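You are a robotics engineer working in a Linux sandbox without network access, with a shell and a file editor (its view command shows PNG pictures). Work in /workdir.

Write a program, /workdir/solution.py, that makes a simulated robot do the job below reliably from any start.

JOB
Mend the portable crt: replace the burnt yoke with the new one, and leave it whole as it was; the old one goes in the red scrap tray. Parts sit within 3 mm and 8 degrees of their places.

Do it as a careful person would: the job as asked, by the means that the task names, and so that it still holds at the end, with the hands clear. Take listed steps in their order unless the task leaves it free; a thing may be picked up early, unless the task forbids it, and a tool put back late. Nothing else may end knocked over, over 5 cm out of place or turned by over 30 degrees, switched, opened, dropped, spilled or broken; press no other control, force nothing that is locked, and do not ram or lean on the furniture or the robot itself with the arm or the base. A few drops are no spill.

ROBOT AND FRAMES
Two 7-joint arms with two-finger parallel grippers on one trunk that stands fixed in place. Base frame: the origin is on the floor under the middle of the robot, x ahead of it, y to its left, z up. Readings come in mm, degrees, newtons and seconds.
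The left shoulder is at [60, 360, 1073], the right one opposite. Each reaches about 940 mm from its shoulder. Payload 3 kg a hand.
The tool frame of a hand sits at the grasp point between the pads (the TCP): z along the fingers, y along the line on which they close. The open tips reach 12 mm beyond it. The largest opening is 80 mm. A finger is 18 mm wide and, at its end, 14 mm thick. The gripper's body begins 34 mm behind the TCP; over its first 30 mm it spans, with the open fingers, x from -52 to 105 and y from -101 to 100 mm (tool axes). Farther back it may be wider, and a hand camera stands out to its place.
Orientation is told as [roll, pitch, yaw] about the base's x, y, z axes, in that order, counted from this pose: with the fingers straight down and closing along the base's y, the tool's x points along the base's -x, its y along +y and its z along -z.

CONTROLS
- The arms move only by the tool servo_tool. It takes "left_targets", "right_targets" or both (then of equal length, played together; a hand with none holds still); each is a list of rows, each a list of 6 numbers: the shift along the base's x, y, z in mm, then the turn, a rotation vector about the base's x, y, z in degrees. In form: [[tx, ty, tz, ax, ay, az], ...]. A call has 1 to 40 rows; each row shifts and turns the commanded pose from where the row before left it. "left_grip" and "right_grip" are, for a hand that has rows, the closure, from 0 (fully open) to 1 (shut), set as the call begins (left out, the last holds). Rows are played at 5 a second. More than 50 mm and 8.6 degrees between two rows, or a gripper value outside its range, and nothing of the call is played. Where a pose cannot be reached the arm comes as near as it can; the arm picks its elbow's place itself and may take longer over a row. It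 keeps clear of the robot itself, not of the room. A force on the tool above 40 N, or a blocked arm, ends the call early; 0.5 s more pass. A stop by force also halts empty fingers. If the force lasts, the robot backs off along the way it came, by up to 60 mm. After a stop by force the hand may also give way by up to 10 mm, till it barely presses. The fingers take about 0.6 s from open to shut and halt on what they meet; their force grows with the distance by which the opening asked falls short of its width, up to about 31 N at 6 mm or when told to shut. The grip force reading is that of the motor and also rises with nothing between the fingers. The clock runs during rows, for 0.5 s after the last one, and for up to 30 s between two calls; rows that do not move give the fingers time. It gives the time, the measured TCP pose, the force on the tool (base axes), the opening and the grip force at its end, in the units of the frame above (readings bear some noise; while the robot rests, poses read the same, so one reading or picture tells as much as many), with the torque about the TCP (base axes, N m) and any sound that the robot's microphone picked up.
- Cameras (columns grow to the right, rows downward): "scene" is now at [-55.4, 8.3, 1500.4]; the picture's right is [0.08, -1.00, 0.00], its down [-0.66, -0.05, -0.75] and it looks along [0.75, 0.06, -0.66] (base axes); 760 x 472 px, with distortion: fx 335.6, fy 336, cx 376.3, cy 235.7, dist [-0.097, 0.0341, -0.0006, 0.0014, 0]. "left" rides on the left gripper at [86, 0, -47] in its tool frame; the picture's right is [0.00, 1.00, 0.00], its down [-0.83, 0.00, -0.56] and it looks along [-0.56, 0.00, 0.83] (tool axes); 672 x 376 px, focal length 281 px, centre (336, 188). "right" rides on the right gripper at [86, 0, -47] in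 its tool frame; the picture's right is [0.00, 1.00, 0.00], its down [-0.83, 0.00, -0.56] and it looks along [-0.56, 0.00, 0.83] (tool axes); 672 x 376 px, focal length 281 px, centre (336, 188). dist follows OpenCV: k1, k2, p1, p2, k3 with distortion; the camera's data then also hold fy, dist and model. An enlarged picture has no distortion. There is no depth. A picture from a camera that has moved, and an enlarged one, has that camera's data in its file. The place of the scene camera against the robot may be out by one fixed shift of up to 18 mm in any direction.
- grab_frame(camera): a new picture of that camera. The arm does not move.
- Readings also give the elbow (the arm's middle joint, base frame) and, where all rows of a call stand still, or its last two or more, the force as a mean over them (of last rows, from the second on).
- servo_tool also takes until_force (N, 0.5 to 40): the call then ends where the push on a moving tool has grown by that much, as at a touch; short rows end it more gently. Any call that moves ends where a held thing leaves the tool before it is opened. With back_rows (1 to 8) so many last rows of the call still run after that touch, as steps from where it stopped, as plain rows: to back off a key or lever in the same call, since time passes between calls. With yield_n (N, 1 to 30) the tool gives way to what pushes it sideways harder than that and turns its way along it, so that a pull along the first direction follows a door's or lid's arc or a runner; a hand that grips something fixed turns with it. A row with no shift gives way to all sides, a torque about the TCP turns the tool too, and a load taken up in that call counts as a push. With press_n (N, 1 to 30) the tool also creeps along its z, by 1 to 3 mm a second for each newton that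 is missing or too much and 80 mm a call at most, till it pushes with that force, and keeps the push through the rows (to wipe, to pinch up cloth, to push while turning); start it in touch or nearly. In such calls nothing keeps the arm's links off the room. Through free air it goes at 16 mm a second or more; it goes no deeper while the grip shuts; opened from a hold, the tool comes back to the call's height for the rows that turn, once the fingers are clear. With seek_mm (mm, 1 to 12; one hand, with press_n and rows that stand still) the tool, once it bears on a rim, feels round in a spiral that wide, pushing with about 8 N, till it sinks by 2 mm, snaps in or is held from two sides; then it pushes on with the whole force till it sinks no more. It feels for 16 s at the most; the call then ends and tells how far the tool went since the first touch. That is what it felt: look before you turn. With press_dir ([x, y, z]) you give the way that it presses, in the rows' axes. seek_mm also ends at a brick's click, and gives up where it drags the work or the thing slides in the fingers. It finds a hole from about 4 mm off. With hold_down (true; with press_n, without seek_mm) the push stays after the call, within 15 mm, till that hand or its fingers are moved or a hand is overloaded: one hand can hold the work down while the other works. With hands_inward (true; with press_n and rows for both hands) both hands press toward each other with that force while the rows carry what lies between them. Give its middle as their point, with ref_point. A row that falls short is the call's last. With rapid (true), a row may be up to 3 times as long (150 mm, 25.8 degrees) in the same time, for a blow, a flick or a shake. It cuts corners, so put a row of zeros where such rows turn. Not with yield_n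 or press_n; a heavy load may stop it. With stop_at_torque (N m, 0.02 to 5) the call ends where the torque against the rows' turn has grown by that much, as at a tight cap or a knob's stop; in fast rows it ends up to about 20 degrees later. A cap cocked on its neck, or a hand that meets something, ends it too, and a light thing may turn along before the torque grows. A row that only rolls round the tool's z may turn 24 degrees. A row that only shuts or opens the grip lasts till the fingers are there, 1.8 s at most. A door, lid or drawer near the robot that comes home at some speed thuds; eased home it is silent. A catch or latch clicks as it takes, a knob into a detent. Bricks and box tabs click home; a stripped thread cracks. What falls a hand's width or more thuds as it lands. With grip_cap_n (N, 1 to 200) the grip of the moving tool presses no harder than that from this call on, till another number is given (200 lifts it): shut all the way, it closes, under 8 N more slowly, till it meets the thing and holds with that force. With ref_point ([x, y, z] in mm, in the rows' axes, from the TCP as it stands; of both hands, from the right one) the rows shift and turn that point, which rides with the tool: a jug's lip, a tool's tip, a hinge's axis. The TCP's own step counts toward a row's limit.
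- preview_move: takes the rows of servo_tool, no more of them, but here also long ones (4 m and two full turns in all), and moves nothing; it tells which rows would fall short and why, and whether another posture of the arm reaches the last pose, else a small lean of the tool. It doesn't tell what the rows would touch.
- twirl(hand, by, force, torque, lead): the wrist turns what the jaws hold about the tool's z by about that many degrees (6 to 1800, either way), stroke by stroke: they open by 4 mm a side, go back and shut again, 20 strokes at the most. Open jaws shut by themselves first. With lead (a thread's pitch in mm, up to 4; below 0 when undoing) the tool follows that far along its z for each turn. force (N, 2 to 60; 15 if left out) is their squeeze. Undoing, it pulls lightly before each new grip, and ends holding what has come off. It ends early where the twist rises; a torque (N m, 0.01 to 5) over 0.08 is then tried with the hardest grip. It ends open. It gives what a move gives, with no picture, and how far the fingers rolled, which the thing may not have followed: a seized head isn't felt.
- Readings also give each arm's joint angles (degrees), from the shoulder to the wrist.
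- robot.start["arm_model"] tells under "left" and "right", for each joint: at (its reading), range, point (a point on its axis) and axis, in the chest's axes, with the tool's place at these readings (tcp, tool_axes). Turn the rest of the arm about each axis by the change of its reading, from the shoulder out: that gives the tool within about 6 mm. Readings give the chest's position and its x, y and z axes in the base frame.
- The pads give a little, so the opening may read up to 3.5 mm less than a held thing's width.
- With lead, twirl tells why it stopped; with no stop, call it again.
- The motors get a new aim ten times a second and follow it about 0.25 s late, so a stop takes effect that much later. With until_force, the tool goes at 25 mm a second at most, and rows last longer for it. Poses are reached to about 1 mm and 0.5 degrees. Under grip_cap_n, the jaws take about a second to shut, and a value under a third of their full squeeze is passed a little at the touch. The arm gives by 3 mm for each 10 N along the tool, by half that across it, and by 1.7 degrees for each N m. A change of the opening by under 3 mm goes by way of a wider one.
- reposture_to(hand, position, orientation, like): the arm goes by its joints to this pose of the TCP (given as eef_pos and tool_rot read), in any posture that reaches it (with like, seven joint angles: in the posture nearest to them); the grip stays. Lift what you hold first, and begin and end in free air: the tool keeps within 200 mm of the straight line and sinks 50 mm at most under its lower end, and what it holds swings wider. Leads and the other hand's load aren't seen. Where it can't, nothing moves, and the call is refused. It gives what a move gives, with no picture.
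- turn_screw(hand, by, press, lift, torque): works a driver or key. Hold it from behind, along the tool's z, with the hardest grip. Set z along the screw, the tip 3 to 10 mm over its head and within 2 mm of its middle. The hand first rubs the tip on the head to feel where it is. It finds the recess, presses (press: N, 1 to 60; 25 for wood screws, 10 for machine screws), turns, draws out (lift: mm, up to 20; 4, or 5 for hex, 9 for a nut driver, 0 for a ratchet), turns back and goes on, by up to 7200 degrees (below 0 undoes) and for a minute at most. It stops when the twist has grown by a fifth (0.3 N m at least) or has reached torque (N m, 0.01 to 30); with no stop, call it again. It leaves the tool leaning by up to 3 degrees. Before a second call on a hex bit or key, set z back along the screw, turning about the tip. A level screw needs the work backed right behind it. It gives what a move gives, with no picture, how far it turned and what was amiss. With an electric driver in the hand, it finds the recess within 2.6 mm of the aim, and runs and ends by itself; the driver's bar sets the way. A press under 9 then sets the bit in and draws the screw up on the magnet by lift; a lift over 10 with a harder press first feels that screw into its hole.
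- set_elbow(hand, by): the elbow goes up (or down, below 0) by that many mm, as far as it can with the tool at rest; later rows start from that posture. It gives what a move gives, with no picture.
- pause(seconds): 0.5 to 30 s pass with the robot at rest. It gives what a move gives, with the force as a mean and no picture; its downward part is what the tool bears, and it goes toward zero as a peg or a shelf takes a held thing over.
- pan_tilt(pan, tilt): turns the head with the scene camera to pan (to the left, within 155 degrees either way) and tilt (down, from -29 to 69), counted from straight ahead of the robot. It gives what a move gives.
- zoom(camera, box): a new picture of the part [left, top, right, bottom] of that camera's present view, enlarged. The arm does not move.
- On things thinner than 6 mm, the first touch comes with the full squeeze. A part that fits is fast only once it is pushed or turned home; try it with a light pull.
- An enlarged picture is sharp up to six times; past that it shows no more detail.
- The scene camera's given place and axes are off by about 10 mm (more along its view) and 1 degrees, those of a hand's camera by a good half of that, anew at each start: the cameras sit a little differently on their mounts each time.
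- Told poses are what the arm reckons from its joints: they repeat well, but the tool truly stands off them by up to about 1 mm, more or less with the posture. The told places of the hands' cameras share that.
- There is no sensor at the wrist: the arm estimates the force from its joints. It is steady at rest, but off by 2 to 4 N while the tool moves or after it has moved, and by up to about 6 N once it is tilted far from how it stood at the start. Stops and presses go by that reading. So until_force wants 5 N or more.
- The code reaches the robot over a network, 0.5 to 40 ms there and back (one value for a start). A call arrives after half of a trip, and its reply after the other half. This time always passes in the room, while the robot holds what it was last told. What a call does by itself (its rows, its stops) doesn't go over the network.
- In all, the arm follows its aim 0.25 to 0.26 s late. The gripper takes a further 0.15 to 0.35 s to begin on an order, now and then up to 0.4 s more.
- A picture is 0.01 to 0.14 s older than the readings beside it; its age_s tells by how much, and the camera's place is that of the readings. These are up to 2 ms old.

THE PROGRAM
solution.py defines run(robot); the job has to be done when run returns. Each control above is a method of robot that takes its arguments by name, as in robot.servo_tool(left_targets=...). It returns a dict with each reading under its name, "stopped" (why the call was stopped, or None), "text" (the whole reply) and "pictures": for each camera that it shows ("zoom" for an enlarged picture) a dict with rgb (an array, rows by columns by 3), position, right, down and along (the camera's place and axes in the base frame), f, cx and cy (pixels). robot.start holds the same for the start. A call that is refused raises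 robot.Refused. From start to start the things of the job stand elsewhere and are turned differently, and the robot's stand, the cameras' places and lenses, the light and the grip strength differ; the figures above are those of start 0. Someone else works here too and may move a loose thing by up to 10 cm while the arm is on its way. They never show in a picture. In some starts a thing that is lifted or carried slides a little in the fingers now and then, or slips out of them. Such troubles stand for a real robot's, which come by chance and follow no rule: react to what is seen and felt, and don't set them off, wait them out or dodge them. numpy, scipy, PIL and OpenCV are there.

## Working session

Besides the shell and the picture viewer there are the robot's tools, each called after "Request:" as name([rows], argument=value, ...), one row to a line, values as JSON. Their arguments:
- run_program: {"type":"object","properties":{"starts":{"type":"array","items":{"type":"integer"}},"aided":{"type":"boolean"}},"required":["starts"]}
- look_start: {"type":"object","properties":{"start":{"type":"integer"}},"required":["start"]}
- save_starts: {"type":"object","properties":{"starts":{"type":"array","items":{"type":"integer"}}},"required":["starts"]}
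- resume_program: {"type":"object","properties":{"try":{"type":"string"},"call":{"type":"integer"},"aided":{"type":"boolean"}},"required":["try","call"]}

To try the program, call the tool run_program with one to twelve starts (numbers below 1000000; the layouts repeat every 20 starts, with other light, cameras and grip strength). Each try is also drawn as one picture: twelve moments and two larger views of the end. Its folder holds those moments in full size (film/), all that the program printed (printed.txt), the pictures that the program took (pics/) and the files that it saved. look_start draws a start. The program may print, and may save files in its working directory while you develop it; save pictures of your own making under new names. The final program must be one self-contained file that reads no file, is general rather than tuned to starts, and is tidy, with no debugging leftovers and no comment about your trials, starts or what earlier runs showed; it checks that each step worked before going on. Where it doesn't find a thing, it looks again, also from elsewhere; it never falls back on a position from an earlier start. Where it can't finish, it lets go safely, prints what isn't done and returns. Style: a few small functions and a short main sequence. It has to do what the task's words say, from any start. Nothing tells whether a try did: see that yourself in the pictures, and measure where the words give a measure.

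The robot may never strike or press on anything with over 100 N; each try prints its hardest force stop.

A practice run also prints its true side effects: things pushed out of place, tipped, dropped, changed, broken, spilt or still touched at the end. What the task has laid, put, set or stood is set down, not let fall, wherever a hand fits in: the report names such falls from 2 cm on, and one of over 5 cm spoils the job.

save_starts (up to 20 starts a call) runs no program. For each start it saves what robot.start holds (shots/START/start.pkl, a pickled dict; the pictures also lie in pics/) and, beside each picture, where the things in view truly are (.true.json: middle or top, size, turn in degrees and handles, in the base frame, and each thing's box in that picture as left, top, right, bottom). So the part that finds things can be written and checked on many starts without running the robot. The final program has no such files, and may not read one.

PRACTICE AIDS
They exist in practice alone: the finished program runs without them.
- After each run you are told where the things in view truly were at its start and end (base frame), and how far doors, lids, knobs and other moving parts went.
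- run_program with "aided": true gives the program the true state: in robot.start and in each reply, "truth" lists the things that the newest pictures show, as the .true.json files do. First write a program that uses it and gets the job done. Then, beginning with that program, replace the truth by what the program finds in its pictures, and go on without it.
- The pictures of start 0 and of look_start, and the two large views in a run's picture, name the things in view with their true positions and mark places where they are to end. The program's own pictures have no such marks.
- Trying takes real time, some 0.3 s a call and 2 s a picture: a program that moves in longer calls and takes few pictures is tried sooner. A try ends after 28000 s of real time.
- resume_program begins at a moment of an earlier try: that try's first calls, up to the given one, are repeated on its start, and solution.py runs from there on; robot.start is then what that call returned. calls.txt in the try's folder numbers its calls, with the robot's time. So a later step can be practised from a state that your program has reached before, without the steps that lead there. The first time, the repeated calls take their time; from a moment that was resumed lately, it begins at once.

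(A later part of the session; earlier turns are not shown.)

```bash
cd /workdir && ls && wc -l *.py && cat build.sh
```

```text
aided1.py
bench.py
both.py
build.sh
data.py
dbg.py
dev.py
drop.py
drops.py
final.py
geo.py
grid.py
hand.py
head.txt
job.py
key.sh
lib0.py
log.txt
mont.py
parts.py
pics
replay.py
runs
seg.sh
shots
show.py
solution.py
start0
sub.py
tmp
tumble.py
tune.py
v1_clean.py
v1src
views.py
vis.py
   132 aided1.py
   303 bench.py
     5 both.py
    10 data.py
    19 dbg.py
    73 dev.py
    19 drop.py
    17 drops.py
  1279 final.py
   163 geo.py
    16 grid.py
   154 hand.py
   340 job.py
    55 lib0.py
    12 mont.py
   130 parts.py
    47 replay.py
    10 show.py
  1357 solution.py
     2 sub.py
    29 tumble.py
    31 tune.py
  1164 v1_clean.py
    12 views.py
   182 vis.py
  5561 total
#!/bin/bash
cd /workdir; cat head.txt geo.py vis.py parts.py hand.py bench.py job.py | sed 's/^from .* # BUILD$//' > final.py
cp final.py solution.py; for f in "$@"; do cat $f.py >> solution.py; done
python3 -c "import solution" && wc -l solution.py
```

```bash
cd /workdir && cat head.txt geo.py vis.py parts.py
```

```text
"""Replaces the burnt yoke of a portable CRT.

The socket board, the three magnet rings and the clamp are taken off the neck and set on the table,
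the wedges are drawn back, the burnt yoke goes into the scrap tray, and all is put together again
around the new yoke. Things are found by fitting their edges to the pictures of the hands' cameras.
A hand's pose is the frame that its roll, pitch and yaw tell: z away from the fingertips, the camera at -x.
"""
from contextlib import suppress
from dataclasses import dataclass
from functools import lru_cache, partial
from itertools import product
from operator import itemgetter

import cv2
import numpy as np
from numpy.linalg import inv, norm
from scipy.ndimage import maximum_filter1d
from scipy.spatial import ConvexHull
from scipy.spatial.transform import Rotation

# ---------------------------------------------------------------- poses (4 x 4, mm and degrees)


def pose(x=0.0, y=0.0, z=0.0, yaw=0.0, pitch=0.0, roll=0.0):
    T = np.eye(4)
    T[:3, :3] = Rotation.from_euler("xyz", [roll, pitch, yaw], degrees=True).as_matrix()
    T[:3, 3] = x, y, z
    return T


def moved(T, shift=(0, 0, 0), turn=(0, 0, 0)):
    """T shifted along the base's axes and turned about its own origin."""
    T = T.copy()
    T[:3, :3] = Rotation.from_rotvec(turn, degrees=True).as_matrix() @ T[:3, :3]
    T[:3, 3] += shift
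    return T


def raised(T, dz):
    return moved(T, (0, 0, dz))


def at_height(T, z):
    return raised(T, z - T[2, 3])


def apply(T, points):
    return np.asarray(points) @ T[:3, :3].T + T[:3, 3]


def turn_between(A, B):
    return Rotation.from_matrix(B[:3, :3] @ A[:3, :3].T).as_rotvec(degrees=True)


def apart(A, B):
    """Distance and angle between two poses."""
    return norm(A[:3, 3] - B[:3, 3]), norm(turn_between(A, B))


def close_to(A, B, mm, degrees):
    distance, angle = apart(A, B)
    return distance <= mm and angle <= degrees


def yaw_of(T):
    return np.degrees(np.arctan2(T[1, 0], T[0, 0]))


def levelled(T):
    return pose(*T[:3, 3], yaw=yaw_of(T))


def tilt_of(T):
    return np.degrees(np.arccos(np.clip(T[2, 2], -1, 1)))


def is_upright(T):
    return tilt_of(T) < 26


def spun(T, step):
    return [T @ pose(yaw=yaw) for yaw in range(0, 360, step)]


def wrap(angle, middle=0.0):
    return (angle - middle + 180) % 360 - 180 + middle


# ---------------------------------------------------------------- shapes


def box(x0, x1, y0, y1, z0, z1):
    return np.array([(x, y, z) for x in (x0, x1) for y in (y0, y1) for z in (z0, z1)], float)


def drum(radius, z0, z1, top_radius=None):
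    sides = int(np.clip(3 * radius, 32, 96))
    angles = np.arange(sides) * 2 * np.pi / sides
    rim = np.c_[np.cos(angles), np.sin(angles), np.zeros(sides)] / np.cos(np.pi / sides)
    return np.r_[rim * radius + (0, 0, z0), rim * (top_radius or radius) + (0, 0, z1)]


def rounded(half_x, half_y, z, power):
    """The outline of a superellipse."""
    cos, sin = np.cos(np.arange(48) * np.pi / 24), np.sin(np.arange(48) * np.pi / 24)
    radius = (abs(cos / half_x) ** power + abs(sin / half_y) ** power) ** (-1 / power)
    return np.c_[radius * cos, radius * sin, np.full(48, z)]


def slab(outline, half_width):
    return np.array([(x, y, z) for x, z in outline for y in (-half_width, half_width)], float)


class Shape:
    """Convex solids with points sampled along their edges, and spots of known colour."""

    def __init__(self, solids, **spots):
        self.solids = solids
        self.spots = {colour: np.array(points, float) for colour, points in spots.items()}
        self.planes, samples = [], []
        for corners in solids:
            hull = ConvexHull(corners)
            bounds = np.c_[np.r_[np.eye(3), -np.eye(3)], np.r_[-corners.max(axis=0), corners.min(axis=0)]]
            self.planes.append(np.unique(np.r_[hull.equations, bounds].round(6), axis=0))
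            for face, others in enumerate(hull.neighbors):
                for k, other in enumerate(others):
                    normals = hull.equations[[face, other], :3]
                    if other > face and normals[0] @ normals[1] < 0.9999:
                        a, b = corners[np.delete(hull.simplices[face], k)]
                        count = int(norm(b - a) / 2 + 0.6)
                        samples += [(a + (b - a) * (i + 0.5) / count, (b - a) / norm(b - a), *normals)
                                    for i in range(count)]
        self.points, self.along, self.face_a, self.face_b = np.swapaxes(samples, 0, 1)
        self.middle = (self.points.min(axis=0) + self.points.max(axis=0)) / 2
        self.radius = norm(self.points - self.middle, axis=1).max() + 1

    def edges_facing(self, eye):
        """Indices of the edge points that are outline or a sharp front edge, seen from the eye."""
        front_a = np.sum((eye - self.points) * self.face_a, axis=1) > 0
        front_b = np.sum((eye - self.points) * self.face_b, axis=1) > 0
        sharp = np.sum(self.face_a * self.face_b, axis=1) < 0.9
        return np.flatnonzero((front_a != front_b) | front_a & sharp)

    def hides(self, points, eye):
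        hidden = np.zeros(len(points), bool)
        depths = (points - eye) @ (self.middle - eye) / norm(points - eye, axis=1)
        if np.all(np.hypot(depths, self.radius) < norm(self.middle - eye)):
            return hidden
        for planes in self.planes:
            outside = points @ planes[:, :3].T + planes[:, 3] + 0.1
            slope = (eye - points) @ planes[:, :3].T + 1e-9
            enters = np.where(slope < 0, -outside / slope, 0).max(axis=1).clip(0)
            leaves = np.where(slope > 0, -outside / slope, 1).min(axis=1).clip(max=1)
            hidden |= enters < leaves
        return hidden

    def lowest(self, T):
        return apply(T, self.points)[:, 2].min()

    def distance(self, points):
        """About how far the nearest of the points is from the shape; below 0 inside it."""
        return min((points @ planes[:, :3].T + planes[:, 3]).max(axis=1).min() for planes in self.planes)


def distance_between(shape_a, A, shape_b, B):
    at_least = norm(apply(A, shape_a.middle) - apply(B, shape_b.middle)) - shape_a.radius - shape_b.radius
    if at_least > 25:
        return at_least
    return min(shape_a.distance(apply(inv(A) @ B, shape_b.points[::3])),
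               shape_b.distance(apply(inv(B) @ A, shape_a.points[::3])))
from geo import *  # BUILD

# ---------------------------------------------------------------- seeing

HUES = {"red": (0, 12, 0.45), "green": (130, 50, 0.1), "purple": (290, 45, 0.1), "tan": (46, 15, 0.17),
        "yellow": (52, 18, 0.2), "white": (0, 180, None)}  # hue, its tolerance, least saturation


class View:
    """A picture, its camera's pose, and the known things that hide parts of the scene."""

    def __init__(self, picture, mount=np.eye(4), blockers=()):
        self.focal = np.array([picture["f"], picture.get("fy", picture["f"])])
        self.centre = np.array([picture["cx"], picture["cy"]]) - 0.5
        self.rgb = np.float32(picture["rgb"])
        if "dist" in picture:
            lens = np.array([[self.focal[0], 0, self.centre[0]], [0, self.focal[1], self.centre[1]], [0, 0, 1]])
            self.rgb = cv2.undistort(self.rgb, lens, np.array(picture["dist"], float))
        told = np.eye(4)
        told[:3] = np.transpose([picture[key] for key in ("right", "down", "along", "position")])
        self.T = told @ mount
        self.eye = self.T[:3, 3]
        self.blockers = list(blockers)
        self.smooth = cv2.GaussianBlur(self.rgb, (0, 0), 1.0)
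        self.slopes = [cv2.Sobel(self.smooth, -1, dx, 1 - dx, scale=1 / 8) for dx in (1, 0)]
        self.maps = {}

    def project(self, points):
        local = apply(inv(self.T), points)
        return local[..., :2] / local[..., 2:].clip(1) * self.focal + self.centre

    def ray(self, pixel):
        flat = (np.asarray(pixel) - self.centre) / self.focal
        return flat @ self.T[:3, :2].T + self.T[:3, 2]

    def on_level(self, pixel, z):
        ray = self.ray(pixel)
        return self.eye + ray * (z - self.eye[2]) / ray[..., 2:]

    def mm_per_pixel(self, T):
        return max(1, (T[:3, 3] - self.eye) @ self.T[:3, 2]) / self.focal[0]

    def in_sight(self, points, *more_blockers):
        pixels = self.project(points)
        shown = np.all((pixels > 2) & (pixels < np.array(self.rgb.shape[1::-1]) - 3), axis=1)
        for blocker, place in [*more_blockers, *self.blockers]:
            into = inv(place)
            shown[shown] = ~blocker.hides(apply(into, points[shown]), apply(into, self.eye))
        return shown

    def shows(self, points, shape, T):
        """Which of the points of a shape at T are in the picture and not hidden."""
        return self.in_sight(apply(T, points), (shape, T))

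    def edges(self, shape, T, every=1):
        """Indices of the shape's edge points that should be in sight."""
        index = shape.edges_facing(apply(inv(T), self.eye))[::every]
        return index[self.shows(shape.points[index], shape, T)]

    def trace(self, shape, T, index):
        """Pixels of these edge points and the directions across their edges."""
        pixels = self.project(apply(T, shape.points[index]))
        along = self.project(apply(T, shape.points[index] + 0.1 * shape.along[index])) - pixels
        return pixels, along[:, ::-1] * (1, -1) / (norm(along, axis=1, keepdims=True) + 1e-12)

    def colour_map(self, colour):
        if colour not in self.maps:
            hue, saturation, value = cv2.split(cv2.cvtColor(self.smooth, cv2.COLOR_RGB2HSV))
            middle, tolerance, least = HUES[colour]
            vivid = saturation > least if least else (saturation < 0.3) & (value > 70)
            fits = vivid & (abs(wrap(hue - middle)) <= tolerance) & (value > 15)
            glare = self.smooth.min(axis=2) > 235
            self.maps[colour] = np.float32(np.maximum(fits, 0.35 * glare))
        return self.maps[colour]

    def coarse_map(self, kind, shrink):
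        """Evidence for a colour, or for edges in one of eight directions, in a shrunk picture."""
        if (kind, shrink) not in self.maps:
            source = self.colour_map(kind) if kind in HUES else self.rgb
            small = cv2.resize(source, None, fx=1 / shrink, fy=1 / shrink, interpolation=cv2.INTER_AREA)
            if kind not in HUES:
                slopes = [cv2.Sobel(small, -1, dx, 1 - dx, scale=1 / 8) for dx in (1, 0)]
                strength = edge_strength(*slopes, np.cos(kind * np.pi / 8), np.sin(kind * np.pi / 8))
                small = saturate(strength, 1.5 + 0.03 * small.mean(axis=2))
            self.maps[kind, shrink] = cv2.GaussianBlur(small, (0, 0), 0.8)
        return self.maps[kind, shrink]


def saturate(strength, knee):
    return strength ** 2 / (strength ** 2 + knee ** 2)


def edge_strength(slope_u, slope_v, cos, sin):
    across = norm(slope_u * cos + slope_v * sin, axis=-1)
    along = norm(slope_v * cos - slope_u * sin, axis=-1)
    return np.float32((across - 1.5 * along).clip(0) / np.sqrt(3))


def sample(image, pixels):
    pixels = np.float32(pixels)
    return cv2.remap(image, pixels[..., 0], pixels[..., 1], cv2.INTER_LINEAR)


def slide_match(view, shape, T, reach):
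    """Slides the shape's picture by up to reach mm; gives the best score and its pose."""
    shrink = max(1, round(0.6 / view.mm_per_pixel(T)))
    span = int(reach / view.mm_per_pixel(T) / shrink) + 1
    pixels, across = view.trace(shape, T, view.edges(shape, T, 1 + int(shape.radius * view.mm_per_pixel(T) / 30)))
    if len(pixels) < 15:
        return 0, T
    directions = np.round(np.arctan2(across[:, 1], across[:, 0]) * 8 / np.pi).astype(int) % 8
    votes = [(kind, pixel, 1 / (len(pixels) + 10)) for kind, pixel in zip(directions, pixels)]
    for colour, spots in shape.spots.items():
        shown = view.project(apply(T, spots[view.shows(spots, shape, T)]))
        votes += [(colour, pixel, 0.15 / len(shown)) for pixel in shown]
    score = np.zeros((2 * span + 1, 2 * span + 1), np.float32)
    for kind, pixel, weight in votes:
        score += weight * cv2.getRectSubPix(view.coarse_map(kind, shrink), score.shape, (pixel + 0.5) / shrink - 0.5)
    _, best, _, place = cv2.minMaxLoc(score)
    pixel = view.project(T[:3, 3]) + (np.array(place) - span) * shrink
    return best, moved(T, view.on_level(pixel, T[2, 3]) - T[:3, 3])


def nearest_edges(view, pixels, across, width):
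    """For each pixel the offset to the likeliest picture edge across it, and how sure that is."""
    steps = np.arange(-np.ceil(2 * width) - 1, np.ceil(2 * width) + 2)
    lines = pixels[:, None] + steps[:, None] * across[:, None]
    strength = edge_strength(*[sample(slope, lines) for slope in view.slopes], *across.T[:, :, None, None])
    before, here, after = strength[:, :-2], strength[:, 1:-1], strength[:, 2:]
    knee = 1 + 0.015 * sample(view.smooth, lines[:, 1:-1]).mean(axis=2)
    sure = saturate(here, knee) * (here > before) * (here >= after)
    offset = steps[1:-1] + ((after - before) / (4 * here - 2 * before - 2 * after + 1e-6)).clip(-0.5, 0.5)
    best = np.arange(len(pixels)), np.argmax(sure * np.exp(-0.5 * (offset / width) ** 2), axis=1)
    return offset[best], sure[best]


def refine(view, shape, T, slack):
    """Draws the shape's edges onto the picture's. slack is how far T may be out: shifts, then turns.
    Gives the share of the edges that were found, and the pose."""
    start, found = T, 0
    for mm in np.geomspace(max(1.5, np.ptp(shape.points[:, 2]) * np.radians(slack[3])), 0.35, 8):
        width = max(mm / view.mm_per_pixel(T), 0.5 + mm)
        index = view.edges(shape, T)
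        if len(index) < 15:
            return 0, T
        pixels, across = view.trace(shape, T, index)
        offset, sure = nearest_edges(view, pixels, across, width)
        nudged = [view.project(apply(moved(T, d[:3], d[3:]), shape.points[index])) for d in np.eye(6) * 0.01]
        effect = np.sum((nudged - pixels) * across, axis=2).T / 0.01
        gone = np.r_[T[:3, 3] - start[:3, 3], turn_between(start, T)]
        stiff, step = 1 / np.square(slack), np.zeros(6)
        for _ in range(4):
            agree = sure / (1 + ((offset - effect @ step) / width) ** 2) ** 2
            weighed = effect.T * agree / width ** 2
            step = np.linalg.solve(weighed @ effect + np.diag(stiff), weighed @ offset - stiff * gone)
        T, found = moved(T, step[:3], step[3:]), np.mean(sure * (abs(offset - effect @ step) < width))
    return found, T


def colour_share(view, shape, T, colour):
    spots = shape.spots[colour]
    pixels = view.project(apply(T, spots[view.shows(spots, shape, T)]))
    return sample(view.colour_map(colour), pixels[None]).mean() if len(pixels) else 0


def merit(view, shape, score, T):
    return score + 0.2 * sum(colour_share(view, shape, T, colour) for colour in shape.spots)


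def match(view, shape, guesses, reach, slack):
    """The pose near one of the guesses that fits the picture best, with its score."""
    rough = sorted((slide_match(view, shape, T, reach) for T in guesses), key=itemgetter(0), reverse=True)
    fine = [refine(view, shape, T, slack) for _, T in rough[:4]]
    return max(fine, key=lambda hit: merit(view, shape, *hit))


def best_of_each_place(hits):
    kept = []
    for score, T in sorted(hits, key=itemgetter(0), reverse=True):
        if not any(close_to(T, better, 15, 180) for _, better in kept):
            kept.append((score, T))
    return kept
from vis import *  # BUILD

# ---------------------------------------------------------------- the things
# Each has its origin in the middle of its underside, with x toward its red mark.

TABLE_HEIGHT = 740  # roughly; the tube's measured pose gives the rest
NECK_TOP = 237
SLANT = 48  # a hand that leans so far lets the neck pass in front of its palm
TURNS = (0, 15, -15, 28, -28)


def fingers(gap):
    def section(half_width, inner, outer, z):
        return [(x, gap / 2 + y, z) for x in (-half_width, half_width) for y in (inner, outer)]

    pad = section(6.7, 0, 10.9, -11.1) + section(9, 0, 9.6, 6)
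    plate = section(6.7, 10.9, 16, -11.1) + section(9, 9.6, 14.6, 6)
    shank = section(9, 8.5, 15.7, 6) + section(10.4, 16.4, 24.6, 21)
    return [np.array(solid) * (1, side, 1) for solid in (pad, plate, shank) for side in (-1, 1)]


def ring_shape(colour):
    tabs = [apply(pose(yaw=yaw), box(20.6, 31.7, -3.4, 3.4, 4, 5)) for yaw in (-30, 30)]
    spots = [*drum(18, 8, 8)[:32:8], *(apply(pose(yaw=yaw), (x, y, 5)) for yaw in (-30, 30)
                                       for x, y in ((25, 0), (29, -1.5), (29, 1.5)))]
    return Shape([drum(20.9, 2, 8), drum(15, 8, 9.8), drum(12.7, 9.75, 9.81)] + tabs, **{colour: spots})


HAND_BODY = [slab([(-18, 35), (18, 35), (32, 60), (32, 105), (-32, 105), (-32, 60)], 101),
             box(18, 52, -18, 18, 45, 84), slab([(-68, 28), (-107, 28), (-107, 72), (-68, 72), (-33, 100)], 22),
             box(-48, 48, -48, 48, 105, 170), box(-75, 75, -75, 75, 170, 290)]
WRIST = Shape([box(0, 170, -75, 75, 150, 265)])  # x toward the elbow
YOKE = Shape([drum(53.1, 0, 4), drum(44.9, 4, 45, 25), drum(27.1, 46, 54), drum(12.6, 53.95, 54.01),
              drum(32.7, -0.01, 0.05), box(27.2, 30.9, -16.3, 16.3, 37, 53.6), box(45, 53, -2, 2, 4, 4.3)],
             red=[(x, 0, 4.3) for x in (47, 49, 51)])
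COIL_ENDS = [apply(pose(yaw=side * yaw), slab([(43.5, 9), (33.3, 30), (33.3, 29.95)], 0.02))
             for yaw in (9.2, 71, 109, 170.8) for side in (-1, 1)]
NEW_YOKE = Shape(YOKE.solids + COIL_ENDS, red=YOKE.spots["red"],
                 white=[*drum(20, 54, 54)[:60:10], *drum(45, 0, 0)[:96:16], *drum(27.2, 50, 50)[:80:10]])
CLAMP = Shape([drum(16.3, 0, 10), drum(12.5, 9.95, 10.01), box(3.4, 4.6, 15.7, 27.2, 0.5, 9.5),
               box(-4.6, -3.4, 15.7, 27.2, 0.5, 9.5)])
BOARD = Shape([box(-27, 27, -27, 27, 14.4, 16), box(-9.8, 9.8, -12.8, 12.8, 16, 28.3), drum(12.5, 0, 14.4),
               box(23, 27.2, -9.1, 9.1, 16, 16.3)],
              red=[(25, y, z) for y in (-6, 0, 6) for z in (14.3, 16.3)],
              green=box(-12, 12, -23, 23, 16, 16), tan=box(-12, 18, -22, 22, 14.4, 14.4))
WEDGE = Shape([box(-15.7, -10.5, -7, 7, 8.5, 12.5),
               slab([(-10.5, 12.5), (-3.4, 12.5), (17.8, -1.8), (14.2, -17), (-10.5, -10)], 7)])
GLASS = Shape([drum(11.3, 105, 222), drum(6.5, 222, NECK_TOP)])
FUNNEL = Shape([np.r_[rounded(91, 119, 20, 7.8), rounded(92.1, 116.5, 60, 6.7), rounded(89.3, 104.2, 80, 2.25),
                      rounded(85, 93, 88, 2.1), rounded(78, 80, 94.5, 2), rounded(30, 30, 110.5, 2)]])
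TUBE = Shape(FUNNEL.solids + [drum(9.1, 33, 34) + (x, y, 0) for x in (-88.5, 88.5) for y in (-113.3, 113.3)]
             + [slab([(55.5, 102.4), (78, 95.6), (78, 95.4)], 2.3), drum(9.7, 222.9, 223.2),
                drum(6.3, 223.2, 230.7), drum(6.3, 230.7, 232.7, 5.1)],
             red=np.linspace((62, 0, 101), (76, 0, 96.6), 4))
TRAY = Shape([box(-86, 86, -86, 86, 0, 32)])
TABLE_END = Shape([box(10, 300, -500, 500, -100, 260)])  # furniture may stand there
OFF_TABLE = Shape([box(-400, -25, -700, 700, -10, 50)])
WEDGE_GRIP = pose(3, 0, 18, yaw=180)
WEDGE_DRAWN = pose(8.6, 0, -2.8)  # down the funnel's slope, just clear of the yoke's flange


@dataclass
class Tumble:
    """A way in which a part may lie after a fall, and how it is taken then."""
    tilt: float
    point: tuple  # that comes between the pads
    width: float
    slants: tuple
    step: int  # the grips serve all round the part, at every so many degrees

    def grips(self, slant):
        return [turn @ pose(*self.point, pitch=slant) @ pose(z=5) for turn in spun(pose(), self.step)]


@dataclass(eq=False)
class Part:
    name: str
    shape: Shape
    seat: np.ndarray  # its pose on the tube
    width: float  # between the pads
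    radius: float = 0  # of the room that it takes
    hold: float = 0  # height of the fingertips above its underside
    sides: tuple = TURNS  # from where the hand may come, counted from the mark
    latches: bool = False
    least_score: float = 0.55  # share of its edges that a picture has to show
    colours: tuple = ()  # of which it shows one at least
    tilts: tuple = (0, 22, 45)  # at which it is looked for after a fall
    tumbles: tuple = ()
    T: np.ndarray = None  # where it was last known to be
    lost: bool = False  # whether it fell from there
    dropped: bool = False  # whether it fell since it was last taken

    def grip(self, side, slant=SLANT):
        cos, sin = np.cos(np.radians(slant)), np.sin(np.radians(slant))
        return pose(yaw=side) @ pose(3.9 * sin, 0, self.hold + 12 * cos + 9 * sin, pitch=slant)

    def tumble(self):
        return next((tumble for tumble in self.tumbles if abs(tilt_of(self.T) - tumble.tilt) < 32), None)

    def lying(self, ground, tilt, step):
        """Its poses on that ground with its axis tilted so far, in one direction after the other."""
        T = pose(pitch=tilt)
        T = raised(T, max(0, -self.shape.lowest(T)))
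        return [place @ T for place in spun(ground, step)]


def yoke(name, shape, *colours):
    tumbles = (Tumble(tilt=57, point=(0, 0, 50), width=58, slants=(SLANT, 22, 0), step=10),
               Tumble(tilt=117, point=(0, 0, 50), width=58, slants=(-94,), step=10),
               Tumble(tilt=180, point=(0, 43, 2), width=20, slants=(-132, -158, 180), step=30))
    return Part(name, shape, pose(z=117), width=54, radius=54, hold=45, least_score=0.42, colours=colours,
                tilts=(0, 25, 50, 115, 180), tumbles=tumbles)


def neck_parts():
    """In the order in which they go on."""
    rings = [Part(f"{colour} ring", ring_shape(colour), pose(z=z), width=41, radius=33, hold=1.2,
                  sides=TURNS + (-90,), colours=(colour,))
             for colour, z in (("yellow", 182), ("purple", 192), ("white", 202))]
    clamp = Part("clamp", CLAMP, pose(z=172), width=32, radius=28, hold=1.2, latches=True,
                 sides=tuple(turn - 90 for turn in TURNS))
    board = Part("socket board", BOARD, pose(z=224), width=22, radius=39, hold=18, latches=True,
                 sides=(0, -90), colours=("green", "tan"), tilts=(0, 35, 150, 180),
                 tumbles=(Tumble(tilt=165, point=(-20, 0, 15), width=54, slants=(-132, -158, 180), step=90),))
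    return [clamp, *rings, board]


def wedges():
    return [Part(f"wedge at {yaw} degrees", WEDGE, pose(yaw=yaw) @ pose(65.7, 0, 113), width=14, least_score=0.4)
            for yaw in (-60, 180, 60)]
```

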